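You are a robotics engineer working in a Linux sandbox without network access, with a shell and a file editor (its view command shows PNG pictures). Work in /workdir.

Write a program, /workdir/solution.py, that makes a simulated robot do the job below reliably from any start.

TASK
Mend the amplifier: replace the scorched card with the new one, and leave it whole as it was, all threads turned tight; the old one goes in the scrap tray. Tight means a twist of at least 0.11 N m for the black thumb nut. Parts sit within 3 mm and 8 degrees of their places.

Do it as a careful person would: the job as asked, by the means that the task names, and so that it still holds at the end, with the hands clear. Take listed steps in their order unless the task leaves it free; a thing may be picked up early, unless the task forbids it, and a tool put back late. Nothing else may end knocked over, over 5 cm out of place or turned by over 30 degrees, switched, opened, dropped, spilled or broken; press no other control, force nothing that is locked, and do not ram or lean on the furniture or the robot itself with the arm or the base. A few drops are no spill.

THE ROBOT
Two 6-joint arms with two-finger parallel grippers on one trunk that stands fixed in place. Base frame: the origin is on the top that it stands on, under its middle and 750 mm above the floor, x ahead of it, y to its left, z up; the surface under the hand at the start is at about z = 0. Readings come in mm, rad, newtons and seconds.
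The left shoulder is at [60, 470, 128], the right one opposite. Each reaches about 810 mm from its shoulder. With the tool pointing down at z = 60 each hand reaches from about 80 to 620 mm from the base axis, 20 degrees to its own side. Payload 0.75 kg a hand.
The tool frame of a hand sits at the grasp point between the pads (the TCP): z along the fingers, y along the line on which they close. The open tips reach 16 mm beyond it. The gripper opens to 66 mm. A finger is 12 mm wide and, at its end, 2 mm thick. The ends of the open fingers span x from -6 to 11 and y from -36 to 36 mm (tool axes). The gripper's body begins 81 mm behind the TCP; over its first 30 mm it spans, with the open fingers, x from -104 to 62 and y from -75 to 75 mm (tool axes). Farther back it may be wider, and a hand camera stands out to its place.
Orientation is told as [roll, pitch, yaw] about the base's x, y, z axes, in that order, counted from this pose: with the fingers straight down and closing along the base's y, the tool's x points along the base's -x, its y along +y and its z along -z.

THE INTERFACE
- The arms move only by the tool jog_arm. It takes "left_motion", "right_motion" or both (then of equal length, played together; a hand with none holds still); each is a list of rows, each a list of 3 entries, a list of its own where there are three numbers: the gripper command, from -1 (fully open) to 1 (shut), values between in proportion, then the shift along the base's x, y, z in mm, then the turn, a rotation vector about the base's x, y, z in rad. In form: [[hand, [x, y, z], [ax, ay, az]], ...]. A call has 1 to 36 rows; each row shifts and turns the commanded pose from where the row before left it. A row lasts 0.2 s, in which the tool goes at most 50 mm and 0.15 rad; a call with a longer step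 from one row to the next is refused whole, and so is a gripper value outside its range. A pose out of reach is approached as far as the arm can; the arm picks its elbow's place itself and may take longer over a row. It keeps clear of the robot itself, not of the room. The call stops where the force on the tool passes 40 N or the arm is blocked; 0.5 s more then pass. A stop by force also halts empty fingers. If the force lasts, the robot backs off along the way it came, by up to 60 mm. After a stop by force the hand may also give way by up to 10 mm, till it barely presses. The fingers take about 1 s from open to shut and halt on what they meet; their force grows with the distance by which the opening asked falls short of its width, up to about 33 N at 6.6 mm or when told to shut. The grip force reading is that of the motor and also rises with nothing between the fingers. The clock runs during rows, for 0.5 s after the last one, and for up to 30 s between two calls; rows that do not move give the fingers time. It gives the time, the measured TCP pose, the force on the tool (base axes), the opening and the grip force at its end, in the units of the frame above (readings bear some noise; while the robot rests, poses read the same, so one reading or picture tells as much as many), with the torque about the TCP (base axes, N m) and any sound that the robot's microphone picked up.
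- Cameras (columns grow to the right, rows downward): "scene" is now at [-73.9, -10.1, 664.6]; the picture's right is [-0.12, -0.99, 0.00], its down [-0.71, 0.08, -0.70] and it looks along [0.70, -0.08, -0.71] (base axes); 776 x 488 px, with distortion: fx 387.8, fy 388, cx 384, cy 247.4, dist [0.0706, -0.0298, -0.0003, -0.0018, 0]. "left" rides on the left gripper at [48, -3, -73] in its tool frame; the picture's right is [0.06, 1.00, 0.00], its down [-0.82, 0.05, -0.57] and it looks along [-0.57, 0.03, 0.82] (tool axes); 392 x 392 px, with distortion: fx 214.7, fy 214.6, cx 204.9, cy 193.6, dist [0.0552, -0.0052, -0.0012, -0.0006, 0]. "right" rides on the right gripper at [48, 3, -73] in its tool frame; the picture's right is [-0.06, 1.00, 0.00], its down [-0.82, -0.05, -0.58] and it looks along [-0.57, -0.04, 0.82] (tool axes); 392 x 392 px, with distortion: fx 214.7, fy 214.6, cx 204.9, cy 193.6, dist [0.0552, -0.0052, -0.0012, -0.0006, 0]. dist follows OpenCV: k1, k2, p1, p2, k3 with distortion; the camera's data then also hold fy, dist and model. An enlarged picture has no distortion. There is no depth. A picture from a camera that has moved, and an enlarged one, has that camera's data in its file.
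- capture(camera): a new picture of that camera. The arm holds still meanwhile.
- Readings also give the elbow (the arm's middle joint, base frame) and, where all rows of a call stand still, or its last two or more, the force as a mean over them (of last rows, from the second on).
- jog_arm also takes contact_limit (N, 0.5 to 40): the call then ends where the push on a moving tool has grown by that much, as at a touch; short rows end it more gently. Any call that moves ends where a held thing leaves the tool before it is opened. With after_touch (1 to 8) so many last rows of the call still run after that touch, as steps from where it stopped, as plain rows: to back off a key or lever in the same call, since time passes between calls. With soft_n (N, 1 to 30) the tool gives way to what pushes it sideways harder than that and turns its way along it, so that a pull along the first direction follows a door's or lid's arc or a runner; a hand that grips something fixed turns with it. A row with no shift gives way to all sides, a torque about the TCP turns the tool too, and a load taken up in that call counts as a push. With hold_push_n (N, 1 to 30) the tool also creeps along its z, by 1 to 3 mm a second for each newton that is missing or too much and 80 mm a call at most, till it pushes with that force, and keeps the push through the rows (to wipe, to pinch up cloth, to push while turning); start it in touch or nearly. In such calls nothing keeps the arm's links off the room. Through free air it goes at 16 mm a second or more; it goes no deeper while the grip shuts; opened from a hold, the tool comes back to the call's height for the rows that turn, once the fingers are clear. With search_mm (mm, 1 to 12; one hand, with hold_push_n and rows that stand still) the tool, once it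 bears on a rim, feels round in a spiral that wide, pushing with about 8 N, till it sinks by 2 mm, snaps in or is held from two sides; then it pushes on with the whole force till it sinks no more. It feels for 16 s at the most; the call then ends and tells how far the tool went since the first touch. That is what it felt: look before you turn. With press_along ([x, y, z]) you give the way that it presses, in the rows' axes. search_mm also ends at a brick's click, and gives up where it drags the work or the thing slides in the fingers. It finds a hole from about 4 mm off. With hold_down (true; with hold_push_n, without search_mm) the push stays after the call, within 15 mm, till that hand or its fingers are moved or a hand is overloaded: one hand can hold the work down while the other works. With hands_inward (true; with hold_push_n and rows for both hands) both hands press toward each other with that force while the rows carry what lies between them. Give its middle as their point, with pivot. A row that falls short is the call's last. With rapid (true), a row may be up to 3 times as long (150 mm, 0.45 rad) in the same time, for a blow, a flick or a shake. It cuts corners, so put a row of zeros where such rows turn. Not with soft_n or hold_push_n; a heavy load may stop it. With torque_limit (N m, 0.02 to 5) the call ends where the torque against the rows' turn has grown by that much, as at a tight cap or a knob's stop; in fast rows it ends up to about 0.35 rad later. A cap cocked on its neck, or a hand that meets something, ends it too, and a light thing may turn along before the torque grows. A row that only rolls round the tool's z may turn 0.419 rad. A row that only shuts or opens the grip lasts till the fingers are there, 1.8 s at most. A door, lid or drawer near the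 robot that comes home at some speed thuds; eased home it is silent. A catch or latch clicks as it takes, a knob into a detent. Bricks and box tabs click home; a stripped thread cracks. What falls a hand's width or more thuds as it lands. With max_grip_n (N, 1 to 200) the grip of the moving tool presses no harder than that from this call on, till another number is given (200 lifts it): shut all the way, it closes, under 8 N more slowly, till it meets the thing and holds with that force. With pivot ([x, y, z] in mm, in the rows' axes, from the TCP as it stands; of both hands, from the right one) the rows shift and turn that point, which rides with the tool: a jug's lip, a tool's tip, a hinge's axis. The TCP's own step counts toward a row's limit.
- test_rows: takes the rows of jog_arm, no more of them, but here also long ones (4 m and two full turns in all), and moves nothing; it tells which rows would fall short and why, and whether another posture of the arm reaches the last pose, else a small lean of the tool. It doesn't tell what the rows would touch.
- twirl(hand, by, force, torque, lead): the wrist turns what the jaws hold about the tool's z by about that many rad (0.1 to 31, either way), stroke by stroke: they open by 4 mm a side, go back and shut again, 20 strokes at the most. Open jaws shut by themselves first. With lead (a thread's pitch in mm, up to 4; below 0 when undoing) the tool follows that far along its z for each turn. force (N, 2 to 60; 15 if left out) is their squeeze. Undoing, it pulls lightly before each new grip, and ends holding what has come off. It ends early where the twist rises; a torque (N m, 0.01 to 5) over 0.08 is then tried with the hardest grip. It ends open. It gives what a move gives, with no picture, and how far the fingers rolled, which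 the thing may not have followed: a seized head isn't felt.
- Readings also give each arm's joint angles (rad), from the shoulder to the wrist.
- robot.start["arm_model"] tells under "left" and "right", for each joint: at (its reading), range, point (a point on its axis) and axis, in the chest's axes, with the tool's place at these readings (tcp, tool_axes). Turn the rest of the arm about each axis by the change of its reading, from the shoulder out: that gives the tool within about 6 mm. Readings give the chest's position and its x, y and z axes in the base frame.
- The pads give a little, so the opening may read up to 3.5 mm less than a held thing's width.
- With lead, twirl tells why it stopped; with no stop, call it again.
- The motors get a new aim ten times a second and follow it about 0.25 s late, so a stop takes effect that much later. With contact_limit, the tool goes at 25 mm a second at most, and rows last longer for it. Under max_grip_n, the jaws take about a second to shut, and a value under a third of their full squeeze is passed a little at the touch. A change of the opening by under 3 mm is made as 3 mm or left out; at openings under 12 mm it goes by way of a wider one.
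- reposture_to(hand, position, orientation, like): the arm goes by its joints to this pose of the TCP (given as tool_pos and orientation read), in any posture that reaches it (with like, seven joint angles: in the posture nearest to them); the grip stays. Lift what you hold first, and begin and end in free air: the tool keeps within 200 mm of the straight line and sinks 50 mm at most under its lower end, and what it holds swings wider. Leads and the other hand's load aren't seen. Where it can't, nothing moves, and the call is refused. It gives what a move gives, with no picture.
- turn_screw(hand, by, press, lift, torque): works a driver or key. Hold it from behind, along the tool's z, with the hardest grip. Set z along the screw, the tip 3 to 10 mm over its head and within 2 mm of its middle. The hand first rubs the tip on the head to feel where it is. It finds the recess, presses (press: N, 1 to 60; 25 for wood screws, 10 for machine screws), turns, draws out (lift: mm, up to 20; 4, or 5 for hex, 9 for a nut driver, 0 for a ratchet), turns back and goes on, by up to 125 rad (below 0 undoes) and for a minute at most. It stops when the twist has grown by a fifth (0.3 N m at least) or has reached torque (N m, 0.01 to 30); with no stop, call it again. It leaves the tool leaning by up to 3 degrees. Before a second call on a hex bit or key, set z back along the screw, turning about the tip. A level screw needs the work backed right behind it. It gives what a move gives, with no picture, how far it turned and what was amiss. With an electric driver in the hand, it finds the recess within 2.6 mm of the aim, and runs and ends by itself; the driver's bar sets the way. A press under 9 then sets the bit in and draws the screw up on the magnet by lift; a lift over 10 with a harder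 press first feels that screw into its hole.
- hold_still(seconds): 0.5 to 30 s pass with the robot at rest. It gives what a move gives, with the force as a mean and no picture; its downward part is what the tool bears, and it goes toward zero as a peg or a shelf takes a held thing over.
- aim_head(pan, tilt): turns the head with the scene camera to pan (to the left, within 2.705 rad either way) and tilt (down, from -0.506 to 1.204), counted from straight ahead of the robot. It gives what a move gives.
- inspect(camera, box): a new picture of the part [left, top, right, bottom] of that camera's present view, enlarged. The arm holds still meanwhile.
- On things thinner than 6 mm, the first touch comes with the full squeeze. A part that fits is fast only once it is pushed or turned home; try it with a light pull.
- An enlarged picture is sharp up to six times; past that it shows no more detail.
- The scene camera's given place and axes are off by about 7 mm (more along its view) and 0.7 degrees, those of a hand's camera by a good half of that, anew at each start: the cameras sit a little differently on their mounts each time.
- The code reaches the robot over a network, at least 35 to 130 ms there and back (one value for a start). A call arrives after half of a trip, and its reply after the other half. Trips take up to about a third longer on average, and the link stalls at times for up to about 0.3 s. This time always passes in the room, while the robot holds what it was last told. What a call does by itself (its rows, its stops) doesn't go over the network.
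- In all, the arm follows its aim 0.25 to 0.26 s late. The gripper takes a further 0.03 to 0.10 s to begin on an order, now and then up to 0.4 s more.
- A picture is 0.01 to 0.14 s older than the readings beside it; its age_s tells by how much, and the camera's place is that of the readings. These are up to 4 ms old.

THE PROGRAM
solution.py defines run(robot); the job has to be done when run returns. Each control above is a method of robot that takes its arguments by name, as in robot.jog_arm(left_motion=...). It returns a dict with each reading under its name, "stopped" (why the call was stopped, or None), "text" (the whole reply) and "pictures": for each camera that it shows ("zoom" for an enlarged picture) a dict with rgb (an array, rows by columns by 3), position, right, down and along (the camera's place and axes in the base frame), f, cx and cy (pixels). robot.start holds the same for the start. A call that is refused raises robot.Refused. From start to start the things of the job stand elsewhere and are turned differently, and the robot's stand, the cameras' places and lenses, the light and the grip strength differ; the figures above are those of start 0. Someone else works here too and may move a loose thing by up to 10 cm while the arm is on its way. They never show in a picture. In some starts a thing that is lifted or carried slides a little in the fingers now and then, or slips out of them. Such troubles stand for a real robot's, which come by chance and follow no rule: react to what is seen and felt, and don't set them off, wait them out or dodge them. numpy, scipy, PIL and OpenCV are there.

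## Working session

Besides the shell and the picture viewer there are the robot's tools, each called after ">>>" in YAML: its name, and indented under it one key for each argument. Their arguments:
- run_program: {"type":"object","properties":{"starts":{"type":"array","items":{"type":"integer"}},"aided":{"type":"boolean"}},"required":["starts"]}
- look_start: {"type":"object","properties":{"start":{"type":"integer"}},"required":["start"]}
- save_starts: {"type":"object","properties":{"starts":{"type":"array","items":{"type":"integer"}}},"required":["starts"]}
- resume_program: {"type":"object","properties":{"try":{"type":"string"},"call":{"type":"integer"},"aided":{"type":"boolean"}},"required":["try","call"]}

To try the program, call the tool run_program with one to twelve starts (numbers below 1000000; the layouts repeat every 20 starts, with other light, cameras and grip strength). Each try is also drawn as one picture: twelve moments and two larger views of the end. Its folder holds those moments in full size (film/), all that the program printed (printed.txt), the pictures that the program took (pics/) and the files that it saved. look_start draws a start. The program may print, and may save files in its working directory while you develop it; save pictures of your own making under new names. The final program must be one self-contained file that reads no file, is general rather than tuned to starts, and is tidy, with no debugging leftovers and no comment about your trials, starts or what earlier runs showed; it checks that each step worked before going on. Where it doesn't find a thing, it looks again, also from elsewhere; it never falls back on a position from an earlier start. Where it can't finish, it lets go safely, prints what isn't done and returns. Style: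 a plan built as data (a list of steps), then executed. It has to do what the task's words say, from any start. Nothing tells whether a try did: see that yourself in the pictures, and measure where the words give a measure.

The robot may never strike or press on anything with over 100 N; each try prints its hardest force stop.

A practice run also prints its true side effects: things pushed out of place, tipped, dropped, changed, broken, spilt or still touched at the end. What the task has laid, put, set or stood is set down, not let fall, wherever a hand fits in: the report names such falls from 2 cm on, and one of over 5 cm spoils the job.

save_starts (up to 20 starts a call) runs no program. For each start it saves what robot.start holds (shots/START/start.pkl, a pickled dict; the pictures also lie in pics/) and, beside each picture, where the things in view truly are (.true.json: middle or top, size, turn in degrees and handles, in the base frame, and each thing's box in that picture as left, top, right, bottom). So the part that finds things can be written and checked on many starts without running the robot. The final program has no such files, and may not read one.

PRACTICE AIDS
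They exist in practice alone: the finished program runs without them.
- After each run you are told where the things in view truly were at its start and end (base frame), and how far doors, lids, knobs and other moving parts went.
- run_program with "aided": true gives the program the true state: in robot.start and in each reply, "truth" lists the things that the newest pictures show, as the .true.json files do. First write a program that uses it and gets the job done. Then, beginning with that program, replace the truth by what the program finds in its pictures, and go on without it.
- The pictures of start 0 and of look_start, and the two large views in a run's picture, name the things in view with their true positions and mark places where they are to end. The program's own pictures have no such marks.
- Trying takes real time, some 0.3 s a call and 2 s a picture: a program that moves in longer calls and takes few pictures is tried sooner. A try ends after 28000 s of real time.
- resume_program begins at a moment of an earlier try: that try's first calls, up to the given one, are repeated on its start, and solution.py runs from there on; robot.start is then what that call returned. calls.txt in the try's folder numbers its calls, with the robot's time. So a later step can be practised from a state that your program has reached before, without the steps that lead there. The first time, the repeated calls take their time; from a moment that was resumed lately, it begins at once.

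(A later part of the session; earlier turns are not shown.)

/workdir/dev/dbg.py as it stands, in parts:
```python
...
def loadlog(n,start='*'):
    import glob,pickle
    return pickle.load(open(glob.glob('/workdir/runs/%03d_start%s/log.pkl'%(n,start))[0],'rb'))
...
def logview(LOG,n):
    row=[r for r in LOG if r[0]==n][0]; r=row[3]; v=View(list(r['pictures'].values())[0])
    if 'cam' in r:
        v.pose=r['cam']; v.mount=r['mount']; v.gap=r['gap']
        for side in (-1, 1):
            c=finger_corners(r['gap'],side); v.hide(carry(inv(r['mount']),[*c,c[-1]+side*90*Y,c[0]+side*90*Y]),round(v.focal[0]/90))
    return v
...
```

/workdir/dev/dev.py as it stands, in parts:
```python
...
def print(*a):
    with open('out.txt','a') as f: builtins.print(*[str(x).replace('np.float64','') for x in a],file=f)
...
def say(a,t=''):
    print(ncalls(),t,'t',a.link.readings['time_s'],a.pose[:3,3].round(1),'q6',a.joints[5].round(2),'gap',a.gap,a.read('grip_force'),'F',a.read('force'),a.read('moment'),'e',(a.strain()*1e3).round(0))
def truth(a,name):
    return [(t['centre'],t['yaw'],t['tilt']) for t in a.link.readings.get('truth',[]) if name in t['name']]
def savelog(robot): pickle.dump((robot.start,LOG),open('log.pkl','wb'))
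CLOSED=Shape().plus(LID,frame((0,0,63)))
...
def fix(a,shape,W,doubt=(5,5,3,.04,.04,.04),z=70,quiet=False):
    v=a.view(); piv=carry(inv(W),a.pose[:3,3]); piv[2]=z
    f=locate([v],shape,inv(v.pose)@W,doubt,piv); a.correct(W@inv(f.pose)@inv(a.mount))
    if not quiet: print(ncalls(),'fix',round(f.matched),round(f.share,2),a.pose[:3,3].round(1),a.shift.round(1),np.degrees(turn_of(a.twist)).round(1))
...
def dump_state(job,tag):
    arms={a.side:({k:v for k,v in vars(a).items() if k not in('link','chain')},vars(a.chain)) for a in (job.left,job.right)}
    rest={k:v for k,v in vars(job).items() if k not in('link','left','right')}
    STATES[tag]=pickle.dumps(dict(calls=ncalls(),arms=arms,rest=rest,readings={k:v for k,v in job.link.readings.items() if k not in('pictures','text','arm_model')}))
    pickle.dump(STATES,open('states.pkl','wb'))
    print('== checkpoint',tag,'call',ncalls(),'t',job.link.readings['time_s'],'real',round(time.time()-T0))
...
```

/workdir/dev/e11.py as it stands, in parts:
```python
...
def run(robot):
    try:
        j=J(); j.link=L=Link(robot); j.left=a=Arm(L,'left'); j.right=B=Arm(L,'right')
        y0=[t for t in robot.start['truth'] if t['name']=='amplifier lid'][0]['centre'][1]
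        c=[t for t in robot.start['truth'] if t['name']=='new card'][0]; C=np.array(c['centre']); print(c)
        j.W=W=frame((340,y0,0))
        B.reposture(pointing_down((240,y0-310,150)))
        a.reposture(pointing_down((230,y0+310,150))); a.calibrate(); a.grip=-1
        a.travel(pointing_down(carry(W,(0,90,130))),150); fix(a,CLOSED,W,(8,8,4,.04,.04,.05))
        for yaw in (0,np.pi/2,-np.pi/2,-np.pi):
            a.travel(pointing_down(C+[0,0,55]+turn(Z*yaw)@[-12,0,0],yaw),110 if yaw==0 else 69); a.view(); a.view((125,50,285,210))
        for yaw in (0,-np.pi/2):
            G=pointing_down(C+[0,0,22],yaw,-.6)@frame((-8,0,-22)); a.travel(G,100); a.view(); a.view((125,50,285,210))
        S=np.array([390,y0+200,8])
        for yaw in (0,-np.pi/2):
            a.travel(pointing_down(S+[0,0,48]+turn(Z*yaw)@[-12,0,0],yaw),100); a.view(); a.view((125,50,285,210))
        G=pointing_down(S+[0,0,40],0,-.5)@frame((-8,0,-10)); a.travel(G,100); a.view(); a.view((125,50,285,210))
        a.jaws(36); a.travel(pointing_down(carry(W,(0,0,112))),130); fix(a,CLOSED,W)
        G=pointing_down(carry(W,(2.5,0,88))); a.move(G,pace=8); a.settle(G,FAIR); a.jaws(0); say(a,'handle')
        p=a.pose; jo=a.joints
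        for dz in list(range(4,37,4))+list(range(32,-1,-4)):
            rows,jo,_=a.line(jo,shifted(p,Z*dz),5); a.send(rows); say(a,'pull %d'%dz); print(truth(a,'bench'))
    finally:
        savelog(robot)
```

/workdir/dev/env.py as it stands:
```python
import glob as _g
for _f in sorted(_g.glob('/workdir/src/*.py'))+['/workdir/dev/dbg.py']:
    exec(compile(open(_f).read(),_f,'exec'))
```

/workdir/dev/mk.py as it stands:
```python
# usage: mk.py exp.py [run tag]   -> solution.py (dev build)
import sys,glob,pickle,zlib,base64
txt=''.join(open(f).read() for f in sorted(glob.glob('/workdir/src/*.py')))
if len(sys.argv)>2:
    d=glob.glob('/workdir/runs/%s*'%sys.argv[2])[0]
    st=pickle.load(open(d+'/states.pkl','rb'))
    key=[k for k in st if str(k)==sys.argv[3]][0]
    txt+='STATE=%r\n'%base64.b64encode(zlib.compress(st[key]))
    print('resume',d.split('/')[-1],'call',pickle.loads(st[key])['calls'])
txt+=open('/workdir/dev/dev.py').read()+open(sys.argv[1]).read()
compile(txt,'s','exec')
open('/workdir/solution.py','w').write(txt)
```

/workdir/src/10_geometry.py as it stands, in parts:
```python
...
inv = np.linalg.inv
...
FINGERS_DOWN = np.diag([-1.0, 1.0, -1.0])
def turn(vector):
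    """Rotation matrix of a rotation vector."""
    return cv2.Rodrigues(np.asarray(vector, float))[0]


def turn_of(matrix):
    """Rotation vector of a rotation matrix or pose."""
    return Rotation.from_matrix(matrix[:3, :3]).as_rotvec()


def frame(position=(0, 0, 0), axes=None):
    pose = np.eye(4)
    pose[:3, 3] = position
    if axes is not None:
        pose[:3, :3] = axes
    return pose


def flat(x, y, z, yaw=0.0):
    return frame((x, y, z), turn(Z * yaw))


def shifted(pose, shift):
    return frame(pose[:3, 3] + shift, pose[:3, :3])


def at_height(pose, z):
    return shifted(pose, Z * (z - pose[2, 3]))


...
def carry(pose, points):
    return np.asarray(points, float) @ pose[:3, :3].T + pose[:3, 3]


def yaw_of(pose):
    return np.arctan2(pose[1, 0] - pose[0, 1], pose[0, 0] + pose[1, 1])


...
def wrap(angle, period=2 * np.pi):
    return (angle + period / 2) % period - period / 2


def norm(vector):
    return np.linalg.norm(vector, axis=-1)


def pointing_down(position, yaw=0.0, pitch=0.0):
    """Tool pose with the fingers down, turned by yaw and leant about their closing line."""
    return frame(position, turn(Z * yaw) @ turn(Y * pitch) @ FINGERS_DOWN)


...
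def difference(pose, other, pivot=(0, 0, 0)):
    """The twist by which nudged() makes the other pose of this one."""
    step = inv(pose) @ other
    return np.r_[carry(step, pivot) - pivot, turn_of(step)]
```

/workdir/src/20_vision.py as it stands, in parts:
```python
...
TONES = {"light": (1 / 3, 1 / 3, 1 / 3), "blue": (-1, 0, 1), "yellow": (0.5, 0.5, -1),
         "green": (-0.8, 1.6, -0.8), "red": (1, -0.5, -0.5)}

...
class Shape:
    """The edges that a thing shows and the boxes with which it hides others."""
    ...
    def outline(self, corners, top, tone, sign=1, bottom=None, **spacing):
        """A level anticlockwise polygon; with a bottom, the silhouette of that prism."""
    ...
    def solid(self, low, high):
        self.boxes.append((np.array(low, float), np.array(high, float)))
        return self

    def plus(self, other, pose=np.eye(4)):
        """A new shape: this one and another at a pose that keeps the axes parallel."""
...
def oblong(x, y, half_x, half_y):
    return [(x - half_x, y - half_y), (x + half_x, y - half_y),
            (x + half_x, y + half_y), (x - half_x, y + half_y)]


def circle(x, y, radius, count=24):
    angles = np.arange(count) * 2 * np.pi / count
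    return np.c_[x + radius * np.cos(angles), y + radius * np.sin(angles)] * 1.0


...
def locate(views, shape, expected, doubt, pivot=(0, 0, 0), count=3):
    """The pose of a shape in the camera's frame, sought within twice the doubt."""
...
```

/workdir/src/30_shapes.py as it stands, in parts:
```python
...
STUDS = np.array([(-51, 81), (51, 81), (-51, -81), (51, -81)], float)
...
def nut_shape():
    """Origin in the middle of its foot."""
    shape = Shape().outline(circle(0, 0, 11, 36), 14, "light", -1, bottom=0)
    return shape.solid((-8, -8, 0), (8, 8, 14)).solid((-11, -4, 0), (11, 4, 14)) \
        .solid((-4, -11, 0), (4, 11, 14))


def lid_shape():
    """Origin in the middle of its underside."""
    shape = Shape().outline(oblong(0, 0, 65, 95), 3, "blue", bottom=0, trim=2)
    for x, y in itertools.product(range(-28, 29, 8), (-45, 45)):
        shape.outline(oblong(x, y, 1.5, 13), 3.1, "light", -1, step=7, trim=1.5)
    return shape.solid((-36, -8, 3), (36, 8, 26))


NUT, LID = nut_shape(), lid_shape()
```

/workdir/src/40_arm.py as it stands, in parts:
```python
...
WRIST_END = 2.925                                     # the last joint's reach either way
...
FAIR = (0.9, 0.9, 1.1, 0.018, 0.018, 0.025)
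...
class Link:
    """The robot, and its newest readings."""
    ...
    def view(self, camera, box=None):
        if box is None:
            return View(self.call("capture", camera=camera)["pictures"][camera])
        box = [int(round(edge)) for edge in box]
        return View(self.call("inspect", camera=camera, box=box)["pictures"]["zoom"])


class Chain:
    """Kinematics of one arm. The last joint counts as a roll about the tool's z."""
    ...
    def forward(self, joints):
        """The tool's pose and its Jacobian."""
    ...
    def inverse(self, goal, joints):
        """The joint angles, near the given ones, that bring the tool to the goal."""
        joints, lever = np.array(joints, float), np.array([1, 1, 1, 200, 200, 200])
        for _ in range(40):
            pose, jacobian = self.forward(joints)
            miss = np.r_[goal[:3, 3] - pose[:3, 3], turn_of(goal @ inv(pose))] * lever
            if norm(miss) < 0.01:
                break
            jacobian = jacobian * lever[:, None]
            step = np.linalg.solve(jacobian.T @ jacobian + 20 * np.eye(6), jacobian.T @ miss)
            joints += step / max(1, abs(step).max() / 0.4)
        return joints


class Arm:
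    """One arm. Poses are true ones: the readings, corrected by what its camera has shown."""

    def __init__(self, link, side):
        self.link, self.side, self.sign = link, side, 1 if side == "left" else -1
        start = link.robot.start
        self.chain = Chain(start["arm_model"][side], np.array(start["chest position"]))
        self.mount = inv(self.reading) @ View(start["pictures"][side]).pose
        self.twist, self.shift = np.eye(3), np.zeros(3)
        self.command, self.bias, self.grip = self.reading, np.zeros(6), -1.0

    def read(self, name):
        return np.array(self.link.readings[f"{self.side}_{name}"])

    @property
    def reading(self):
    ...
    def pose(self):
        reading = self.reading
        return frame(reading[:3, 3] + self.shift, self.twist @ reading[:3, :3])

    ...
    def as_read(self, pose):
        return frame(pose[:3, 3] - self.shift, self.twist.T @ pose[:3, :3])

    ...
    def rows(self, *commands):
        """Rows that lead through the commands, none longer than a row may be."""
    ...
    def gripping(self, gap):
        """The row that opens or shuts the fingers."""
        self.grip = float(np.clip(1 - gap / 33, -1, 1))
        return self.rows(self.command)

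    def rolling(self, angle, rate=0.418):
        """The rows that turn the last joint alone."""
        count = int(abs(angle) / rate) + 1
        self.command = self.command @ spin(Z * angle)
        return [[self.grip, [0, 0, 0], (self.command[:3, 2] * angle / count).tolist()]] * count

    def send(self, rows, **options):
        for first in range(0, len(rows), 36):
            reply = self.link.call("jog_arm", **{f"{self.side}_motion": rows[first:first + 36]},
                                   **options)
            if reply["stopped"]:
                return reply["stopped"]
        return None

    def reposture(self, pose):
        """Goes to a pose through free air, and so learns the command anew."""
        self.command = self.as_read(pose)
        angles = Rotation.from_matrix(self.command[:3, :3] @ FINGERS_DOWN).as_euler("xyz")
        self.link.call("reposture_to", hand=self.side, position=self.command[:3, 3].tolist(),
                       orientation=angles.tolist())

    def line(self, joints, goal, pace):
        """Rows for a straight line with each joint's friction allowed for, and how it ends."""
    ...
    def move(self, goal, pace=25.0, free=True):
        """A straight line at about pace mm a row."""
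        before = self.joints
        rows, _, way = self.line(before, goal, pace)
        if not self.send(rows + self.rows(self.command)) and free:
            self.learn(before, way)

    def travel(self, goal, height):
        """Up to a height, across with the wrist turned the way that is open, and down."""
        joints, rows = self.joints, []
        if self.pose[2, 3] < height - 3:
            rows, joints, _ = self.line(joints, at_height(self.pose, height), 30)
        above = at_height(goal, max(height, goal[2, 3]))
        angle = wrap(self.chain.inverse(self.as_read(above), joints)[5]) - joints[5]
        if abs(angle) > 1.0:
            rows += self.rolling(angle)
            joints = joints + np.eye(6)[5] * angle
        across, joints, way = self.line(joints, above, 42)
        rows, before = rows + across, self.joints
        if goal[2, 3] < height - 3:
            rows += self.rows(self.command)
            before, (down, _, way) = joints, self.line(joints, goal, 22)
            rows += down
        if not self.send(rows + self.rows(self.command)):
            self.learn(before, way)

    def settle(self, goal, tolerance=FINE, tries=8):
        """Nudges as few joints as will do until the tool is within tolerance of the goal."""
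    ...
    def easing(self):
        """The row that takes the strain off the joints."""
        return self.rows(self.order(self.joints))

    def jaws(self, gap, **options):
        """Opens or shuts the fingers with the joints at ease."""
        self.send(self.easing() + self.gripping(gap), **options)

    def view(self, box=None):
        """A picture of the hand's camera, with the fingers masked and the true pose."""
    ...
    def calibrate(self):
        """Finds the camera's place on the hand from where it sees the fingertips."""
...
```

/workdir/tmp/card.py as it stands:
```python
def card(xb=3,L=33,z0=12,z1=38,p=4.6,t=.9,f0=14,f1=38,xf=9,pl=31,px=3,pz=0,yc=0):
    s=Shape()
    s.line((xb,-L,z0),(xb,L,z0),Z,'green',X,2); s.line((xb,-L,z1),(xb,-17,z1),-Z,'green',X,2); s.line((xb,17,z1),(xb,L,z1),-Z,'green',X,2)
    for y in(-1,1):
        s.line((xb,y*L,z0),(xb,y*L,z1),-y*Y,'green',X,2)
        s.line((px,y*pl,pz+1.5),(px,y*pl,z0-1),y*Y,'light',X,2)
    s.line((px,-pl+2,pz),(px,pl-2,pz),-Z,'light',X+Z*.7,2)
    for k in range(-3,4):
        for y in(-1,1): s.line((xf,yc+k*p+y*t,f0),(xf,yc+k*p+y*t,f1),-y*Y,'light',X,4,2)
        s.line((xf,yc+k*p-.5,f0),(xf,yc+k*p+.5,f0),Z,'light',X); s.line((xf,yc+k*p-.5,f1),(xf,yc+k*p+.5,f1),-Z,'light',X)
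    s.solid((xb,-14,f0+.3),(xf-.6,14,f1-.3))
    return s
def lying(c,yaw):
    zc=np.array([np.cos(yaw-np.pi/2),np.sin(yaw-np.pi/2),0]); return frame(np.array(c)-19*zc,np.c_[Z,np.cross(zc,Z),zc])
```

View /workdir/tmp/a.png

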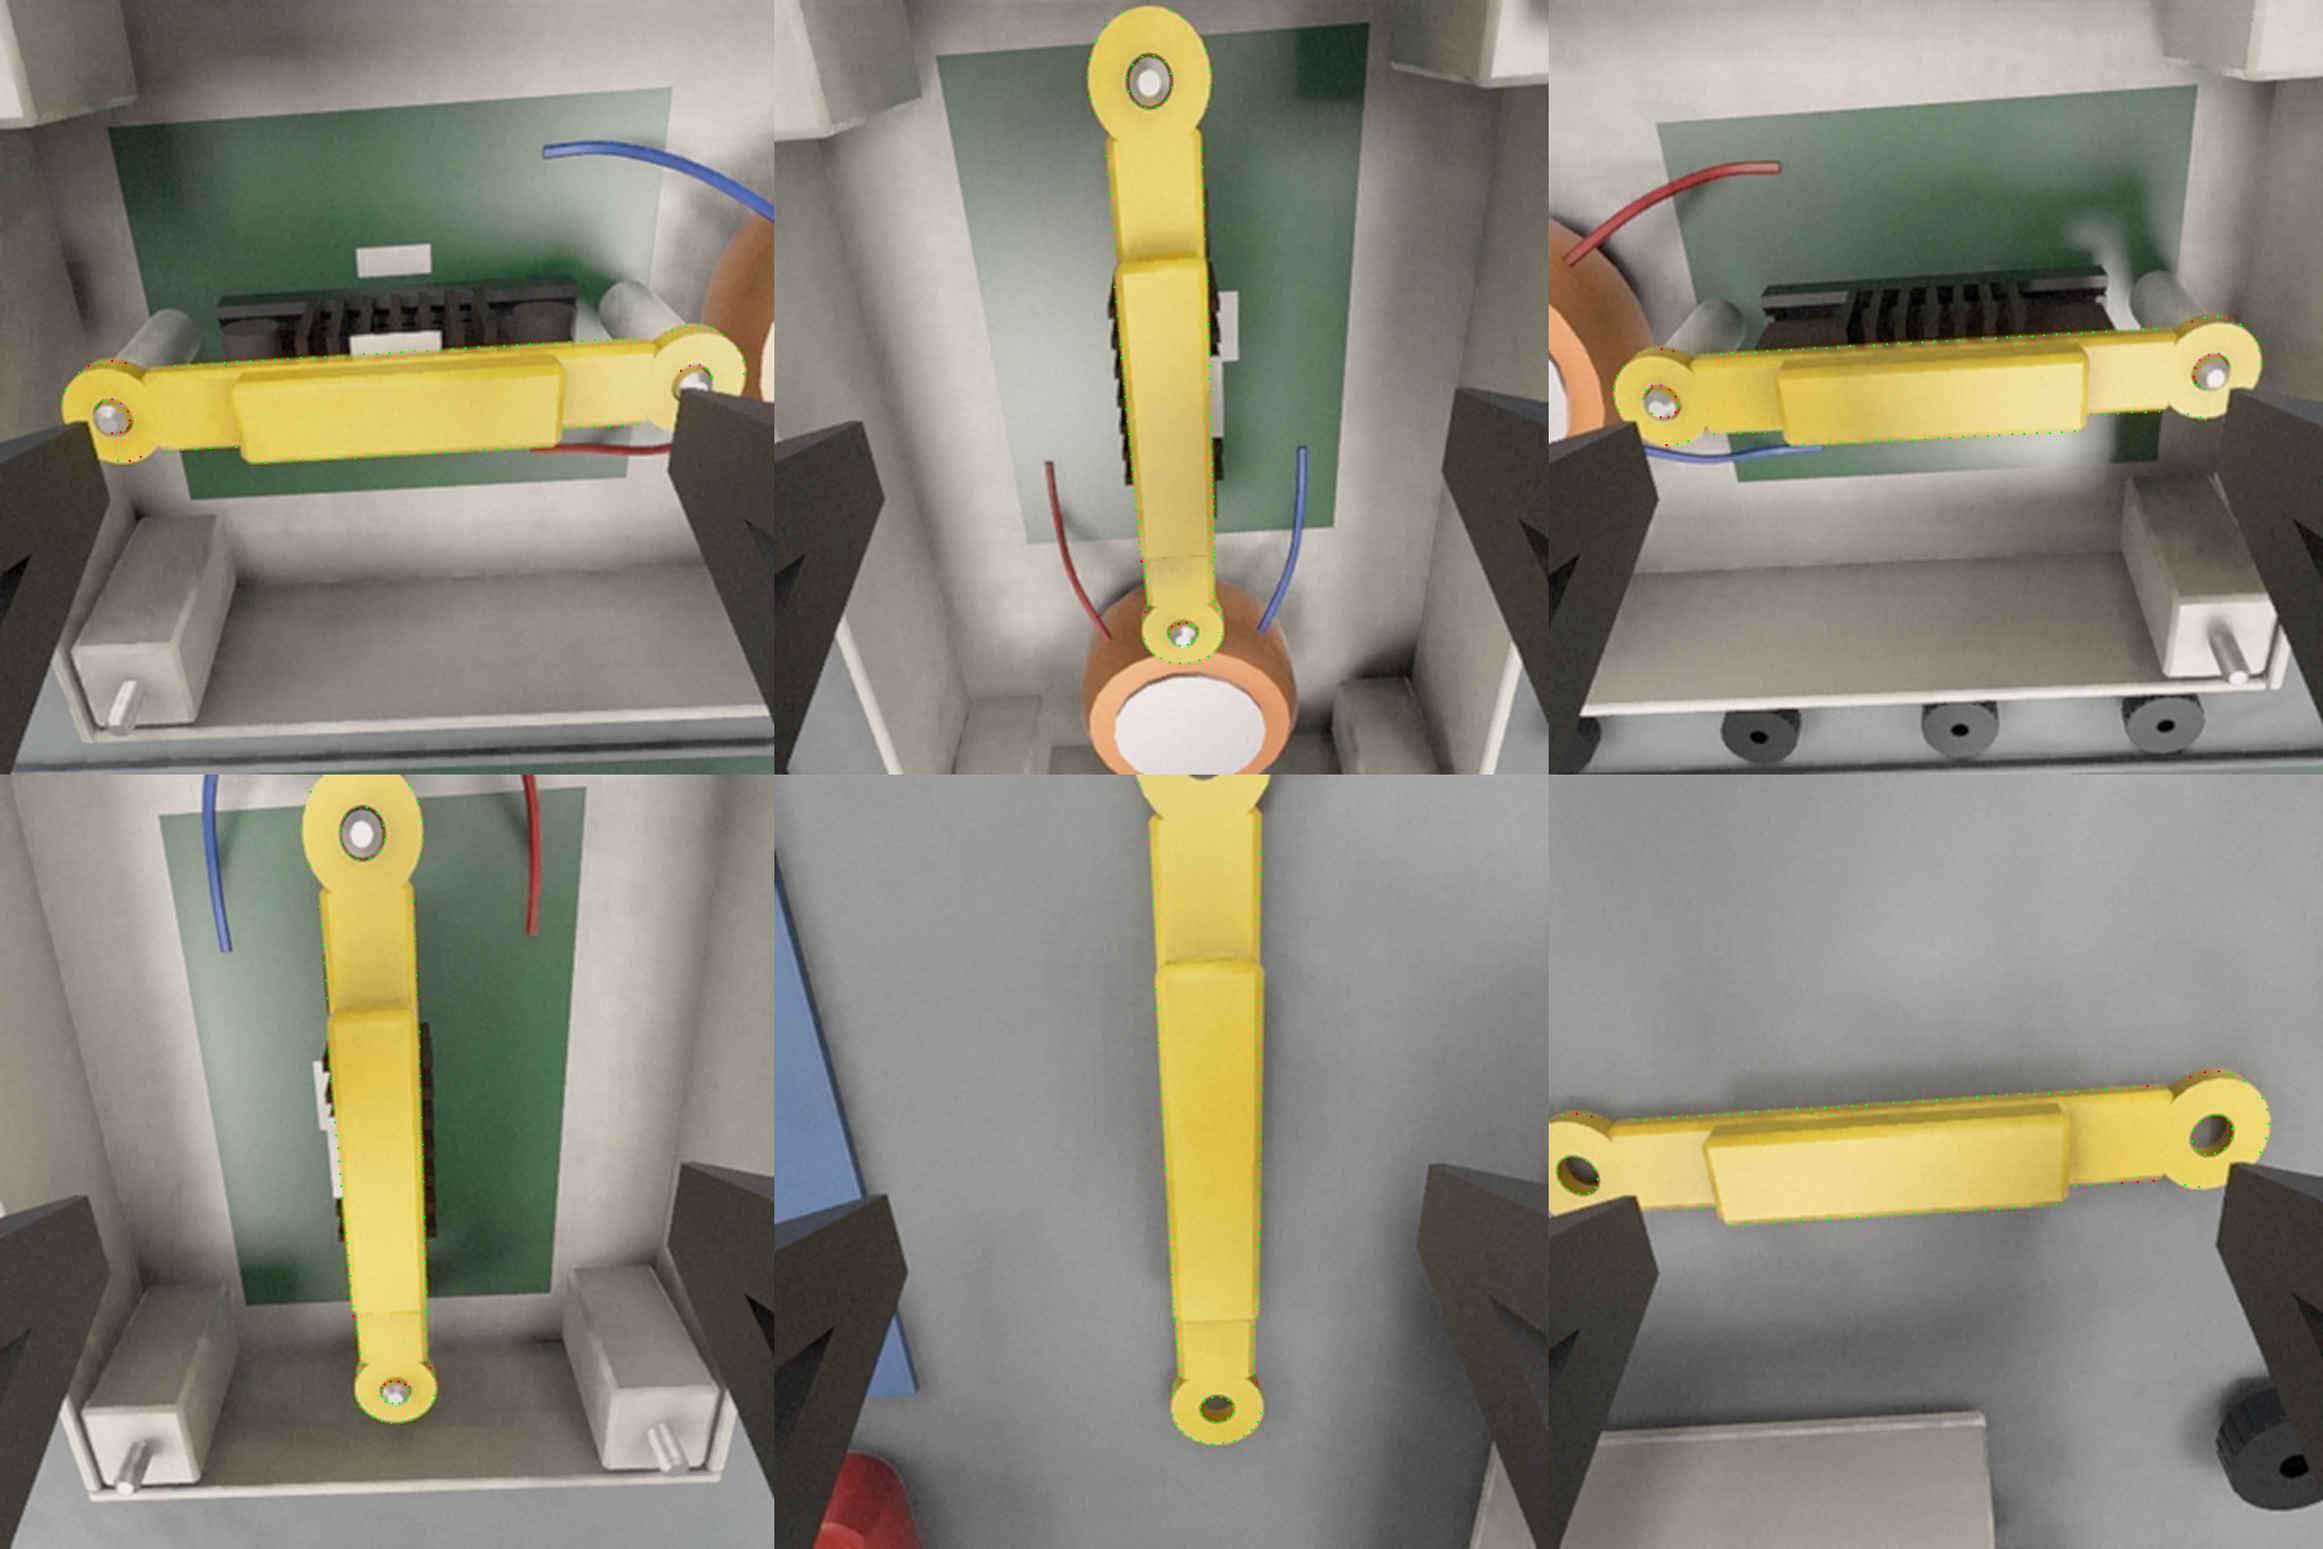

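```bash
cd /workdir && python3 - <<'E'
import re
p='src/20_vision.py'; s=open(p).read()
s=s.replace('''"green": (-0.8, 1.6, -0.8), "red": (1, -0.5, -0.5)}''','''"green": (-1, 1.3, -0.6), "red": (1, -0.5, -0.5)}''')
open(p,'w').write(s)
p='src/30_shapes.py'; s=open(p).read()
s=s.replace('''NUT, LID = nut_shape(), lid_shape()
''','''def case_shape():
    """The open amplifier. Origin on the table, under its middle."""
    shape = Shape().outline(oblong(0, 0, 65, 95), 63, "light", trim=3, step=4)
    shape.outline(oblong(0, 0, 62.1, 92.1), 63, "light", -1, trim=3, step=4)
    shape.outline(oblong(0, -28, 37.5, 50), 12.4, "green", trim=2)
    shape.outline(oblong(-11.95, -28, 2.75, 7.2), 12.4, "light", step=1.5)
    shape.outline(circle(0, 58, 18.25, 36), 43.7, "blue").solid((-16, 40, 5), (16, 76, 43))
    for x, y in STUDS:
        out_x, out_y = np.sign(x), np.sign(y)
        shape.line((x - 10 * out_x, y - 8, 62.4), (x - 10 * out_x, y + 8, 62.4), out_x * X, "light")
        shape.line((x - 8, y - 10 * out_y, 62.4), (x + 8, y - 10 * out_y, 62.4), out_y * Y, "light")
        shape.solid((x - 9.5, y - 9.5, 5), (x + 9.5, y + 9.5, 62))
    for y in (-74, 18):
        shape.outline(circle(0, y, 5.65, 16), 51, "light").solid((-4, y - 4, 5), (4, y + 4, 50))
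    return shape


def bar_shape():
    """Origin in the middle of its underside; it is long in y."""
    shape = Shape().solid((-6, -24, 0), (6, 24, 11.5)).solid((-6, -42, 0), (6, 42, 3.5))
    for side in (-1, 1):
        x, out = side * 6.4, side * X
        shape.line((x, -24, 11.2), (x, 24, 11.2), -out, "yellow", -out, 2)
        shape.line((x, -38, 0.5), (x, 38, 0.5), -out, "yellow", out, 2)
        shape.line((x, -39, 3.5), (x, -26, 3.5), -out, "yellow", -out, 2)
        shape.line((x, 26, 3.5), (x, 39, 3.5), -out, "yellow", -out, 2)
        shape.outline(circle(0, side * 46, 8), 4, "yellow", bottom=0)
        shape.outline(circle(0, side * 46, 3, 12), 4, "yellow", -1)
    return shape


def card_shape():
    """Origin under the middle of its plug; x points to its back, y along it, z up."""
    shape = Shape().solid((2.5, -14, 13.3), (8.4, 14, 37.7))
    shape.line((2.5, -33, 11), (2.5, 33, 11), Z, "green", X, 2)
    shape.line((3, -28.5, 0), (3, 28.5, 0), -Z, "light", X + 0.7 * Z, 2)
    for side in (-1, 1):
        shape.line((2.5, side * 17, 38), (2.5, side * 33, 38), -Z, "green", X, 2)
        shape.line((2.5, side * 33, 11), (2.5, side * 33, 38), -side * Y, "green", X, 2)
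        shape.line((3, side * 30.5, 1.5), (3, side * 30.5, 10), side * Y, "light", X, 2)
    for y in range(-15, 16, 5):
        for side, end in ((-1, 13), (1, 38)):
            shape.line((9, y + side, 13), (9, y + side, 38), -side * Y, "light", X, 4, 2)
            shape.line((9, y - 0.5, end), (9, y + 0.5, end), -side * Z, "light", X)
    return shape


NUT, LID, CASE, BAR, CARD = nut_shape(), lid_shape(), case_shape(), bar_shape(), card_shape()
''')
open(p,'w').write(s)
p='src/40_arm.py'; s=open(p).read()
s=s.replace('''            if reply["stopped"]:
                return reply["stopped"]
''','''            if reply["stopped"]:
                self.command = self.reading
                return reply["stopped"]
''')
open(p,'w').write(s)
E
cat > tmp/v4.py <<'E'
exec(open('/workdir/dev/env.py').read()); exec(open('/workdir/tmp/card.py').read())
st,LOG=loadlog(14,5)
W=flat(340,20,0)
ims=[]
for ns in [(152,),(156,),(160,),(164,),(169,),(172,),(186,),(190,),(194,),(198,),(203,),(205,),(216,)]:
    vs=[logview(LOG,n) for n in ns]
    sh=CASE.plus(BAR,frame((0,-28,51))) if ns[0]<170 else CASE
    sh=sh.plus(Shape().solid((-9,-44,12),(9,-12,50)))
    f=locate(vs,sh,inv(vs[0].pose)@W,(5,5,3,.03,.03,.04),(0,-28,45)); P=vs[0].pose@f.pose
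    print(ns,round(f.matched),round(f.share,2),carry(P,(0,-28,45)),np.degrees(turn_of(P)),f.spread[:3],np.degrees(f.spread[3:]))
st,LOG=loadlog(15,5)
for ns in [(8,),(11,),(14,),(17,),(8,9),(11,12),(14,15),(17,18),(20,),(23,)]:
    vs=[logview(LOG,n) for n in ns]; T=lying((315,237,14),np.radians(-171))
    f=locate(vs,CARD,inv(vs[0].pose)@T,(3,5,5,.1,.03,.03),(5,0,25)); P=vs[0].pose@f.pose
    print(ns,round(f.matched),round(f.share,2),carry(P,(0,0,19)),np.degrees(turn_of(P@inv(T))))
# postures
ch={s:Chain(st['arm_model'][s],np.array(st['chest position'])) for s in('left','right')}
for y0 in(-30,20,70):
  for yaw,p in((-np.pi/2,.3),(-np.pi/2,-.3),(np.pi/2,.3),(np.pi/2,-.3)):
    for z in (52,120):
        G=pointing_down((340,y0-28,z),yaw,p); q=ch['right'].inverse(G,ch['right'].zero); print(y0,round(yaw,1),p,z,q,G[:3,2],G[:3,0],norm(ch['right'].forward(q)[0][:3,3]-G[:3,3]).round(1))
E
python3 tmp/v4.py; grep -i "stop" runs/*/out.txt | head
```

```text
(152,) 294 0.74 [340.22  -8.44  44.62] [-0.21 -0.16  0.04] [0.04 0.07 0.09] [0.11 0.07 0.05]
(156,) 366 0.65 [340.25  -8.51  44.55] [-0.56 -0.33  0.04] [0.03 0.05 0.07] [0.05 0.08 0.03]
(160,) 271 0.67 [340.66  -8.22  44.64] [-0.68 -0.75  0.07] [0.05 0.07 0.1 ] [0.1  0.08 0.05]
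(164,) 304 0.7 [340.44  -7.93  44.76] [-0.3  -0.63 -0.07] [0.03 0.06 0.07] [0.09 0.08 0.05]
(169,) 165 0.58 [340.25  -8.02  44.69] [-0.1  -0.61  0.  ] [0.03 0.08 0.06] [0.1  0.06 0.07]
(172,) 112 0.68 [340.4   -8.04  44.76] [-0.24 -0.47 -0.02] [0.1  0.19 0.08] [0.19 0.19 0.11]
(186,) 234 0.81 [339.87  -8.19  44.87] [ 0.03 -0.14  0.05] [0.05 0.08 0.08] [0.1  0.09 0.06]
(190,) 319 0.75 [340.11  -8.72  44.48] [-0.62 -0.38  0.1 ] [0.04 0.05 0.06] [0.04 0.09 0.03]
(194,) 200 0.76 [340.08  -8.17  43.64] [-0.55 -0.61 -0.  ] [0.06 0.07 0.09] [0.1  0.1  0.06]
(198,) 254 0.82 [340.61  -7.85  44.91] [-0.23 -0.63 -0.  ] [0.05 0.07 0.06] [0.08 0.1  0.05]
(203,) 103 0.72 [339.57  -8.14  45.05] [-0.1  -0.6   0.08] [0.07 0.06 0.08] [0.09 0.09 0.08]
(205,) 78 0.71 [339.6   -8.15  45.06] [-0.12 -0.54  0.12] [0.08 0.06 0.09] [0.1  0.1  0.08]
(216,) 76 0.66 [338.48  -8.81  44.63] [-0.22 -0.75 -0.57] [0.08 0.07 0.08] [0.11 0.12 0.09]
(8,) 142 0.67 [314.87 237.51  15.56] [ 1.07 -0.49  0.34]
(11,) 112 0.53 [316.04 236.44  15.41] [ 4.63 -0.79  0.39]
(14,) 112 0.57 [315.45 238.27  15.37] [1.1  0.17 0.06]
(17,) 134 0.63 [316.83 237.43  15.27] [ 0.24 -0.93  0.63]
(8, 9) 289 0.69 [315.11 237.67  15.37] [ 0.95 -0.58  0.43]
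(11, 12) 231 0.55 [315.78 236.93  14.58] [ 6.01 -0.    0.52]
(14, 15) 247 0.63 [315.69 237.99  14.76] [ 1.35 -0.45  0.33]
(17, 18) 256 0.61 [316.44 237.45  14.87] [ 0.65 -0.74  0.53]
(20,) 117 0.56 [314.07 238.12  11.21] [ 0.05 -0.87  0.2 ]
(23,) 122 0.62 [317.89 241.82  15.28] [ 2.03  0.88 -0.02]
-30 -1.6 0.3 52 [0.9  0.44 1.59 0.24 0.89 2.34] [-0.    0.3  -0.96] [-0.    0.96  0.3 ] 0.0
-30 -1.6 0.3 120 [0.9  0.36 1.47 0.21 1.08 2.39] [-0.    0.3  -0.96] [-0.    0.96  0.3 ] 0.0
-30 -1.6 -0.3 52 [ 1.03  0.78  0.98 -0.15  1.64  2.61] [ 0.   -0.3  -0.96] [-0.    0.96 -0.3 ] 0.0
-30 -1.6 -0.3 120 [ 1.03  0.75  0.81 -0.16  1.84  2.58] [ 0.   -0.3  -0.96] [-0.    0.96 -0.3 ] 0.0
-30 1.6 0.3 52 [ 1.03  0.78  0.98 -0.15  1.64 -0.53] [-0.   -0.3  -0.96] [-0.   -0.96  0.3 ] 0.0
-30 1.6 0.3 120 [ 1.03  0.75  0.81 -0.16  1.84 -0.56] [-0.   -0.3  -0.96] [-0.   -0.96  0.3 ] 0.0
-30 1.6 -0.3 52 [ 0.9   0.44  1.59  0.24  0.89 -0.8 ] [ 0.    0.3  -0.96] [-0.   -0.96 -0.3 ] 0.0
-30 1.6 -0.3 120 [ 0.9   0.36  1.47  0.21  1.08 -0.75] [ 0.    0.3  -0.96] [-0.   -0.96 -0.3 ] 0.0
20 -1.6 0.3 52 [0.96 0.56 1.37 0.21 0.97 2.44] [-0.    0.3  -0.96] [-0.    0.96  0.3 ] 0.0
20 -1.6 0.3 120 [0.96 0.5  1.25 0.19 1.15 2.48] [-0.    0.3  -0.96] [-0.    0.96  0.3 ] 0.0
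20 -1.6 -0.3 52 [ 1.08  1.08  0.41 -0.15  1.92  2.62] [ 0.   -0.3  -0.96] [-0.    0.96 -0.3 ] 0.0
20 -1.6 -0.3 120 [ 1.08  1.2  -0.05 -0.17  2.25  2.56] [ 0.   -0.3  -0.96] [-0.    0.96 -0.3 ] 17.3
20 1.6 0.3 52 [ 1.08  1.08  0.41 -0.15  1.92 -0.53] [-0.   -0.3  -0.96] [-0.   -0.96  0.3 ] 0.0
20 1.6 0.3 120 [ 1.08  1.08  0.18 -0.16  2.14 -0.56] [-0.   -0.3  -0.96] [-0.   -0.96  0.3 ] 13.1
20 1.6 -0.3 52 [ 0.96  0.56  1.37  0.21  0.97 -0.7 ] [ 0.    0.3  -0.96] [-0.   -0.96 -0.3 ] 0.0
20 1.6 -0.3 120 [ 0.96  0.5   1.25  0.19  1.15 -0.66] [ 0.    0.3  -0.96] [-0.   -0.96 -0.3 ] 0.0
70 -1.6 0.3 52 [1.02 0.71 1.1  0.18 1.07 2.52] [-0.    0.3  -0.96] [-0.    0.96  0.3 ] 0.0
70 -1.6 0.3 120 [1.02 0.67 0.95 0.16 1.26 2.56] [-0.    0.3  -0.96] [-0.    0.96  0.3 ] 0.0
70 -1.6 -0.3 52 [ 1.11  1.03  0.54 -0.12  1.83  2.67] [ 0.   -0.3  -0.96] [-0.    0.96 -0.3 ] 46.8
70 -1.6 -0.3 120 [ 1.11  1.01  0.37 -0.13  2.02  2.65] [ 0.   -0.3  -0.96] [-0.    0.96 -0.3 ] 57.0
70 1.6 0.3 52 [ 1.12  1.25  0.08 -0.14  2.07 -0.5 ] [-0.   -0.3  -0.96] [-0.   -0.96  0.3 ] 40.5
70 1.6 0.3 120 [ 1.12  1.23 -0.07 -0.14  2.25 -0.52] [-0.   -0.3  -0.96] [-0.   -0.96  0.3 ] 60.0
70 1.6 -0.3 52 [ 1.02  0.71  1.1   0.18  1.08 -0.62] [ 0.    0.3  -0.96] [-0.   -0.96 -0.3 ] 0.0
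70 1.6 -0.3 120 [ 1.02  0.67  0.95  0.16  1.27 -0.58] [ 0.    0.3  -0.96] [-0.   -0.96 -0.3 ] 0.0
runs/013_start1/out.txt:135 STOPPED stopped in row 5 (right hand): the force on the tool passed its limit at 40 N (the readings are from after the stop); the commanded pose is now the measured one
runs/013_start1/out.txt:137 STOPPED stopped in row 9 (right hand): the force on the tool passed its limit at 42 N (the readings are from after the stop); the commanded pose is now the measured one
```

```bash
cd /workdir && python3 - <<'E'
p='src/40_arm.py'; s=open(p).read()
s=s.replace('''            joints += step / max(1, abs(step).max() / 0.4)
        return joints
''','''            joints += step / max(1, abs(step).max() / 0.4)
        return joints

    def posture(self, goal):
        """The joint angles for a goal, with the elbow up and the wrist not flipped."""
        joints = self.zero.copy()
        for _ in range(2):
            joints[5] += yaw_of(inv(self.forward(joints)[0]) @ goal)
            joints = self.inverse(goal, joints)
        joints[5] = wrap(joints[5])
        return joints

    def slack(self, goal):
        """How far, in rad, the goal keeps the elbow from straight and the wrist from its ends."""
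        joints = self.posture(goal)
        if norm(self.forward(joints)[0][:3, 3] - goal[:3, 3]) > 0.5:
            return -1.0
        return min(joints[2] - 0.55, WRIST_END - abs(joints[5]), 2.1 - joints[4])
''')
s=s.replace('''angle = wrap(self.chain.inverse(self.as_read(above), joints)[5]) - joints[5]''','''angle = self.chain.posture(self.as_read(above))[5] - joints[5]''')
open(p,'w').write(s)
E
cat > tmp/v5.py <<'E'
exec(open('/workdir/dev/env.py').read())
st,LOG=loadlog(15,5)
ch={s:Chain(st['arm_model'][s],np.array(st['chest position'])) for s in('left','right')}
BACK=frame((19,0,23),np.c_[Z,Y,-X]); BACK2=frame((19,0,28),np.c_[-Z,-Y,-X])
TOP=pointing_down((0,0,40),-np.pi/2,.3)@frame((-2.5,0,0))
for x in (180,220,260):
  for phi in (0,-.3):
    H=frame((x,0,150),turn(Z*(np.pi/2+phi))@turn(-Y*np.pi/4))@frame((0,0,-30))
    print(x,phi,H[:3,0],H[:3,2])
    for s,G in (('left',H@BACK),('left',H@BACK2),('right',H@TOP),('right',H@TOP@frame((0,0,-45)))):
        print('   ',s,ch[s].posture(G),round(ch[s].slack(G),2),G[:3,3])
for y0 in (20,70):
  for z in (85,112,135): 
    G=pointing_down((391,y0-81,z)); print(y0,z,ch['right'].posture(G),ch['right'].slack(G))
for z in (85,112,135): 
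    G=pointing_down((391,-30+81,z)); print(z,ch['left'].posture(G),ch['left'].slack(G))
E
python3 tmp/v5.py
```

```text
180 0 [0.   0.71 0.71] [-0.   -0.71  0.71]
    left [ 1.2   0.01  2.01  0.62  0.45 -2.3 ] 0.62 [180.    18.38 158.49]
    left [1.21 0.01 1.99 0.6  0.47 0.81] 1.44 [180.    14.85 162.02]
    right [1.07 0.15 1.85 0.94 0.81 0.38] 1.29 [182.39  -6.55 156.55]
    right [0.99 0.05 1.87 0.89 0.91 0.41] 1.19 [195.69 -36.95 186.95]
180 -0.3 [0.21 0.68 0.71] [-0.21 -0.68  0.71]
    left [ 1.09  0.09  1.91  0.85  0.73 -1.83] 1.1 [185.43  17.56 158.49]
    left [1.09 0.09 1.89 0.83 0.74 1.29] 1.34 [184.39  14.19 162.02]
    right [1.16 0.06 1.97 0.85 0.51 0.71] 1.42 [180.35  -6.96 156.55]
    right [ 1.11 -0.07  2.02  0.78  0.6   0.76] 1.47 [184.07 -39.93 186.95]
220 0 [0.   0.71 0.71] [-0.   -0.71  0.71]
    left [ 1.09  0.06  1.94  0.7   0.52 -2.16] 0.77 [220.    18.38 158.49]
    left [1.1  0.06 1.92 0.68 0.53 0.96] 1.37 [220.    14.85 162.02]
    right [0.98 0.21 1.77 0.93 0.89 0.34] 1.21 [222.39  -6.55 156.55]
    right [0.9  0.12 1.78 0.89 0.99 0.36] 1.11 [235.69 -36.95 186.95]
220 -0.3 [0.21 0.68 0.71] [-0.21 -0.68  0.71]
    left [ 0.99  0.15  1.82  0.85  0.81 -1.77] 1.16 [225.43  17.56 158.49]
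    left [1.   0.15 1.81 0.84 0.81 1.35] 1.26 [224.39  14.19 162.02]
    right [1.06 0.11 1.9  0.88 0.59 0.62] 1.35 [220.35  -6.96 156.55]
    right [ 1.   -0.01  1.95  0.83  0.68  0.66] 1.4 [224.07 -39.93 186.95]
260 0 [0.   0.71 0.71] [-0.   -0.71  0.71]
    left [ 1.    0.12  1.86  0.75  0.6  -2.06] 0.87 [260.    18.38 158.49]
    left [1.   0.12 1.84 0.73 0.61 1.06] 1.29 [260.    14.85 162.02]
    right [0.9  0.28 1.66 0.91 0.97 0.32] 1.11 [262.39  -6.55 156.55]
    right [0.83 0.2  1.67 0.88 1.07 0.34] 1.03 [275.69 -36.95 186.95]
260 -0.3 [0.21 0.68 0.71] [-0.21 -0.68  0.71]
    left [ 0.91  0.22  1.72  0.85  0.89 -1.73] 1.17 [265.43  17.56 158.49]
    left [0.92 0.22 1.71 0.84 0.89 1.39] 1.16 [264.39  14.19 162.02]
    right [0.97 0.17 1.82 0.89 0.67 0.56] 1.27 [260.35  -6.96 156.55]
    right [0.91 0.06 1.86 0.85 0.76 0.59] 1.31 [264.07 -39.93 186.95]
20 85 [0.89 0.65 1.07 0.   1.42 0.89] 0.5186081647730596
20 112 [0.89 0.64 1.   0.   1.5  0.89] 0.45129323765711526
20 135 [0.89 0.64 0.93 0.   1.57 0.89] 0.3810276250236371
70 85 [0.95 0.86 0.69 0.   1.59 0.95] 0.14259293827502506
70 112 [0.95 0.87 0.57 0.   1.69 0.95] 0.02440580889338151
70 135 [0.95 0.92 0.41 0.   1.82 0.95] -0.1444754858548824
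85 [ 0.9   0.69  1.01  0.    1.45 -0.9 ] 0.4589112431738456
112 [ 0.9   0.68  0.94  0.    1.53 -0.9 ] 0.38750443989342753
135 [ 0.9   0.68  0.86  0.    1.6  -0.9 ] 0.31189840755803455
```

```bash
cd /workdir && cat > dev/e12.py <<'E'
class J: pass
def heading(a): return yaw_of(a.pose@frame(axes=FINGERS_DOWN))
def home(j,a): a.travel(pointing_down(carry(j.W,(-100,a.sign*310,190))),150)
def nuttruth(a,N): return [t for t in truth(a,'nut') if norm(np.array(t[0][:2])-N[:2])<20]
def lying(c,yaw):
    zc=np.array([np.cos(yaw-np.pi/2),np.sin(yaw-np.pi/2),0]); return frame(np.array(c)-19*zc,np.c_[Z,np.cross(zc,Z),zc])
def onto(j,a,k):
    W=j.W; N=carry(W,(*STUDS[k],0)); a.grip=1-36/33
    a.travel(pointing_down(N+[0,0,112]),135); fix(a,CLOSED,W,(8,8,4,.04,.04,.05))
    a.move(pointing_down(N+[0,0,103])); fix(a,CLOSED,W)
    a.send(a.easing()+a.rolling(WRIST_END-a.joints[5]))
    G=pointing_down(N+[0,0,85],heading(a))@frame((-1,0,0))
    a.move(G,pace=8); a.settle(G,FAIR); say(a); return N
def expA(j,a,k):
    N=onto(j,a,k); rows=a.easing()
    for s in range(7):
        if s: rows=a.gripping(31)+a.rows(shifted(a.command,Z*.75))+a.rolling(2*WRIST_END)
        a.send(rows+a.gripping(0)+a.rolling(-2*WRIST_END)); say(a,'stroke %d %s'%(s,nuttruth(a,N)))
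    z0=a.pose[2,3]
    a.move(shifted(a.pose,Z*16),pace=4,free=False); say(a,'lifted %s'%nuttruth(a,N)); fix(a,Shape().plus(LID,frame((0,0,63))),j.W); a.view((130,90,280,240))
    dump_state(j,'free')
    G=pointing_down(N+[0,0,z0+6],heading(a))@frame((-1,0,0)); a.move(G,pace=8); a.settle(G,FAIR); say(a,'hover %s'%nuttruth(a,N)); a.view((130,90,280,240))
    a.move(at_height(G,z0-3),pace=3,free=False); say(a,'pressed %s'%nuttruth(a,N)); a.view((130,90,280,240))
    a.send(a.rolling(WRIST_END-a.joints[5])); say(a,'first %s'%nuttruth(a,N)); a.view((130,90,280,240))
    a.send(a.easing())
    for s in range(7):
        a.send(a.gripping(31)+a.rows(shifted(a.command,-Z*.75))+a.rolling(-2*WRIST_END)+a.gripping(0)+a.rolling(2*WRIST_END),max_grip_n=6); say(a,'down %d %s'%(s,nuttruth(a,N)))
    a.view((130,90,280,240)); dump_state(j,'down')
    a.send(a.gripping(31)+a.rolling(-2*WRIST_END)+a.gripping(0),max_grip_n=200); say(a,'hard')
    for s in range(36):
        a.send(a.rolling(.02 if s<14 else .08)); say(a,'tight %d %s'%(s,nuttruth(a,N)))
    a.send(a.easing()+a.gripping(36)); a.move(shifted(a.pose,Z*30))
def expC(j,a,k):
    N=onto(j,a,k)
    a.send(a.easing()+a.gripping(0)); say(a,'grip %s'%nuttruth(a,N))
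    for s in range(10):
        a.send(a.rolling(-.02 if s<6 else -.1)); say(a,'loosen %d %s'%(s,nuttruth(a,N)))
    a.send(a.rolling(-3)); say(a,'loose %s'%nuttruth(a,N))
    a.send(a.rolling(2.4)); say(a,'back %s'%nuttruth(a,N))
    print(a.send(a.rolling(2,.05),torque_limit=.2)); say(a,'limit %s'%nuttruth(a,N)); print(a.link.readings['text'])
    a.send(a.easing()+a.gripping(36)); a.move(shifted(a.pose,Z*30))
    N=onto(j,a,k+1)
    a.send(a.easing()+a.gripping(0)+a.rolling(-3)); say(a,'loose %s'%nuttruth(a,N))
    for f in (3,6,9,12,16,22):
        a.send(a.gripping(31)+a.rolling(-WRIST_END-a.joints[5])+a.gripping(0),max_grip_n=f); say(a,'grip %d %s'%(f,nuttruth(a,N)))
        a.send(a.rolling(4 if f<7 else 1.6)); say(a,'slip %d %s'%(f,nuttruth(a,N)))
    a.send(a.easing()+a.gripping(36),max_grip_n=200); a.move(shifted(a.pose,Z*30))
def expB(j,c,flip):
    A,B,W=j.left,j.right,j.W
    B.travel(pointing_down(carry(W,(0,-90,130))),150); fix(B,CLOSED,W,(8,8,4,.04,.04,.05)); home(j,B)
    A.travel(pointing_down(carry(W,(0,90,130))),150); fix(A,CLOSED,W,(8,8,4,.04,.04,.05))
    BACK=frame((19,0,28),np.c_[-Z,-Y,-X]) if flip else frame((19,0,23),np.c_[Z,Y,-X])
    TOP=pointing_down((0,0,40),-np.pi/2,.3)@frame((-2.5,0,0))
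    C=lying(c['centre'],np.radians(c['yaw'])); A.grip=1-52/33
    A.travel(shifted(C@BACK,Z*30),130); fix(A,CARD,C,(2.5,5,5,.06,.015,.015),z=25)
    A.move(shifted(C@BACK,Z*12)); fix(A,CARD,C,(2.5,3,3,.03,.015,.015),z=25); A.view((100,40,310,250))
    A.move(C@BACK,pace=5); A.settle(C@BACK,FAIR); say(A,'at card'); A.view((100,40,310,250)); A.jaws(0); say(A,'grip %s'%truth(A,'new'))
    A.move(shifted(A.pose,Z*30),pace=6,free=False); say(A,'lifted %s'%truth(A,'new'))
    v=A.view((100,40,310,250)); f=locate([v],CARD,inv(BACK@A.mount),(1.5,1.5,2,.03,.03,.03),(5,0,25)); held=A.mount@f.pose
    print('held',f.share,difference(inv(BACK),held,(5,0,25)))
    H=frame((200,0,150),turn(Z*np.pi/2)@turn(-Y*np.pi/4))@frame((0,0,-30))
    A.travel(H@inv(held),160); say(A,'presented %s'%truth(A,'new')); A.view(); print('expected centre',carry(A.pose@held,(0,0,19)))
    H=A.pose@held; dump_state(j,'present')
    B.grip=1-44/33
    for d in (60,30):
        B.travel(H@TOP@frame((0,0,-d)),190); say(B,'pre %d'%d); B.view(); B.view((100,20,310,230)); A.view()
    B.move(H@TOP,pace=6); B.settle(H@TOP,FAIR); say(B,'at'); say(A); B.view((100,20,310,230)); A.view((100,40,310,250))
    B.jaws(0); say(B,'both %s'%truth(A,'new')); say(A); B.view((100,20,310,230)); A.view((100,40,310,250))
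    A.jaws(66); say(B,'given %s'%truth(A,'new')); A.view((100,40,310,250))
    A.move(A.pose@frame((0,0,-25))); A.view(); A.view((100,20,310,230)); B.view((100,20,310,230)); B.view()
    A.move(A.pose@frame((0,0,-60))); home(j,A); dump_state(j,'given')
    S=W@frame((50,-270,9))
    B.travel(shifted(S@TOP,Z*25),150); say(B,'scrap %s'%truth(A,'new')); B.view(); j.link.view('scene')
    B.move(shifted(S@TOP,-Z*3),pace=4,free=False); say(B,'down %s'%truth(A,'new')); B.jaws(60); B.move(shifted(B.pose,Z*50)); B.view(); B.send(B.easing()); print(truth(A,'new'))
def run(robot):
    try:
        j=J(); j.link=L=Link(robot); j.left=A=Arm(L,'left'); j.right=B=Arm(L,'right'); j.off=[]
        y0=[t for t in robot.start['truth'] if t['name']=='amplifier lid'][0]['centre'][1]
        c=[t for t in robot.start['truth'] if t['name']=='new card'][0]
        j.W=W=frame((340,y0,0))
        B.reposture(pointing_down((240,y0-310,150))); B.calibrate()
        A.reposture(pointing_down((230,y0+310,150))); A.calibrate()
        if c['yaw']==-171: expA(j,A,0)
        elif c['yaw']==73: expC(j,B,2)
        else: expB(j,c,c['yaw']==-3)
    finally:
        savelog(robot)
E
python3 dev/mk.py dev/e12.py
```

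```text
(no output)
```

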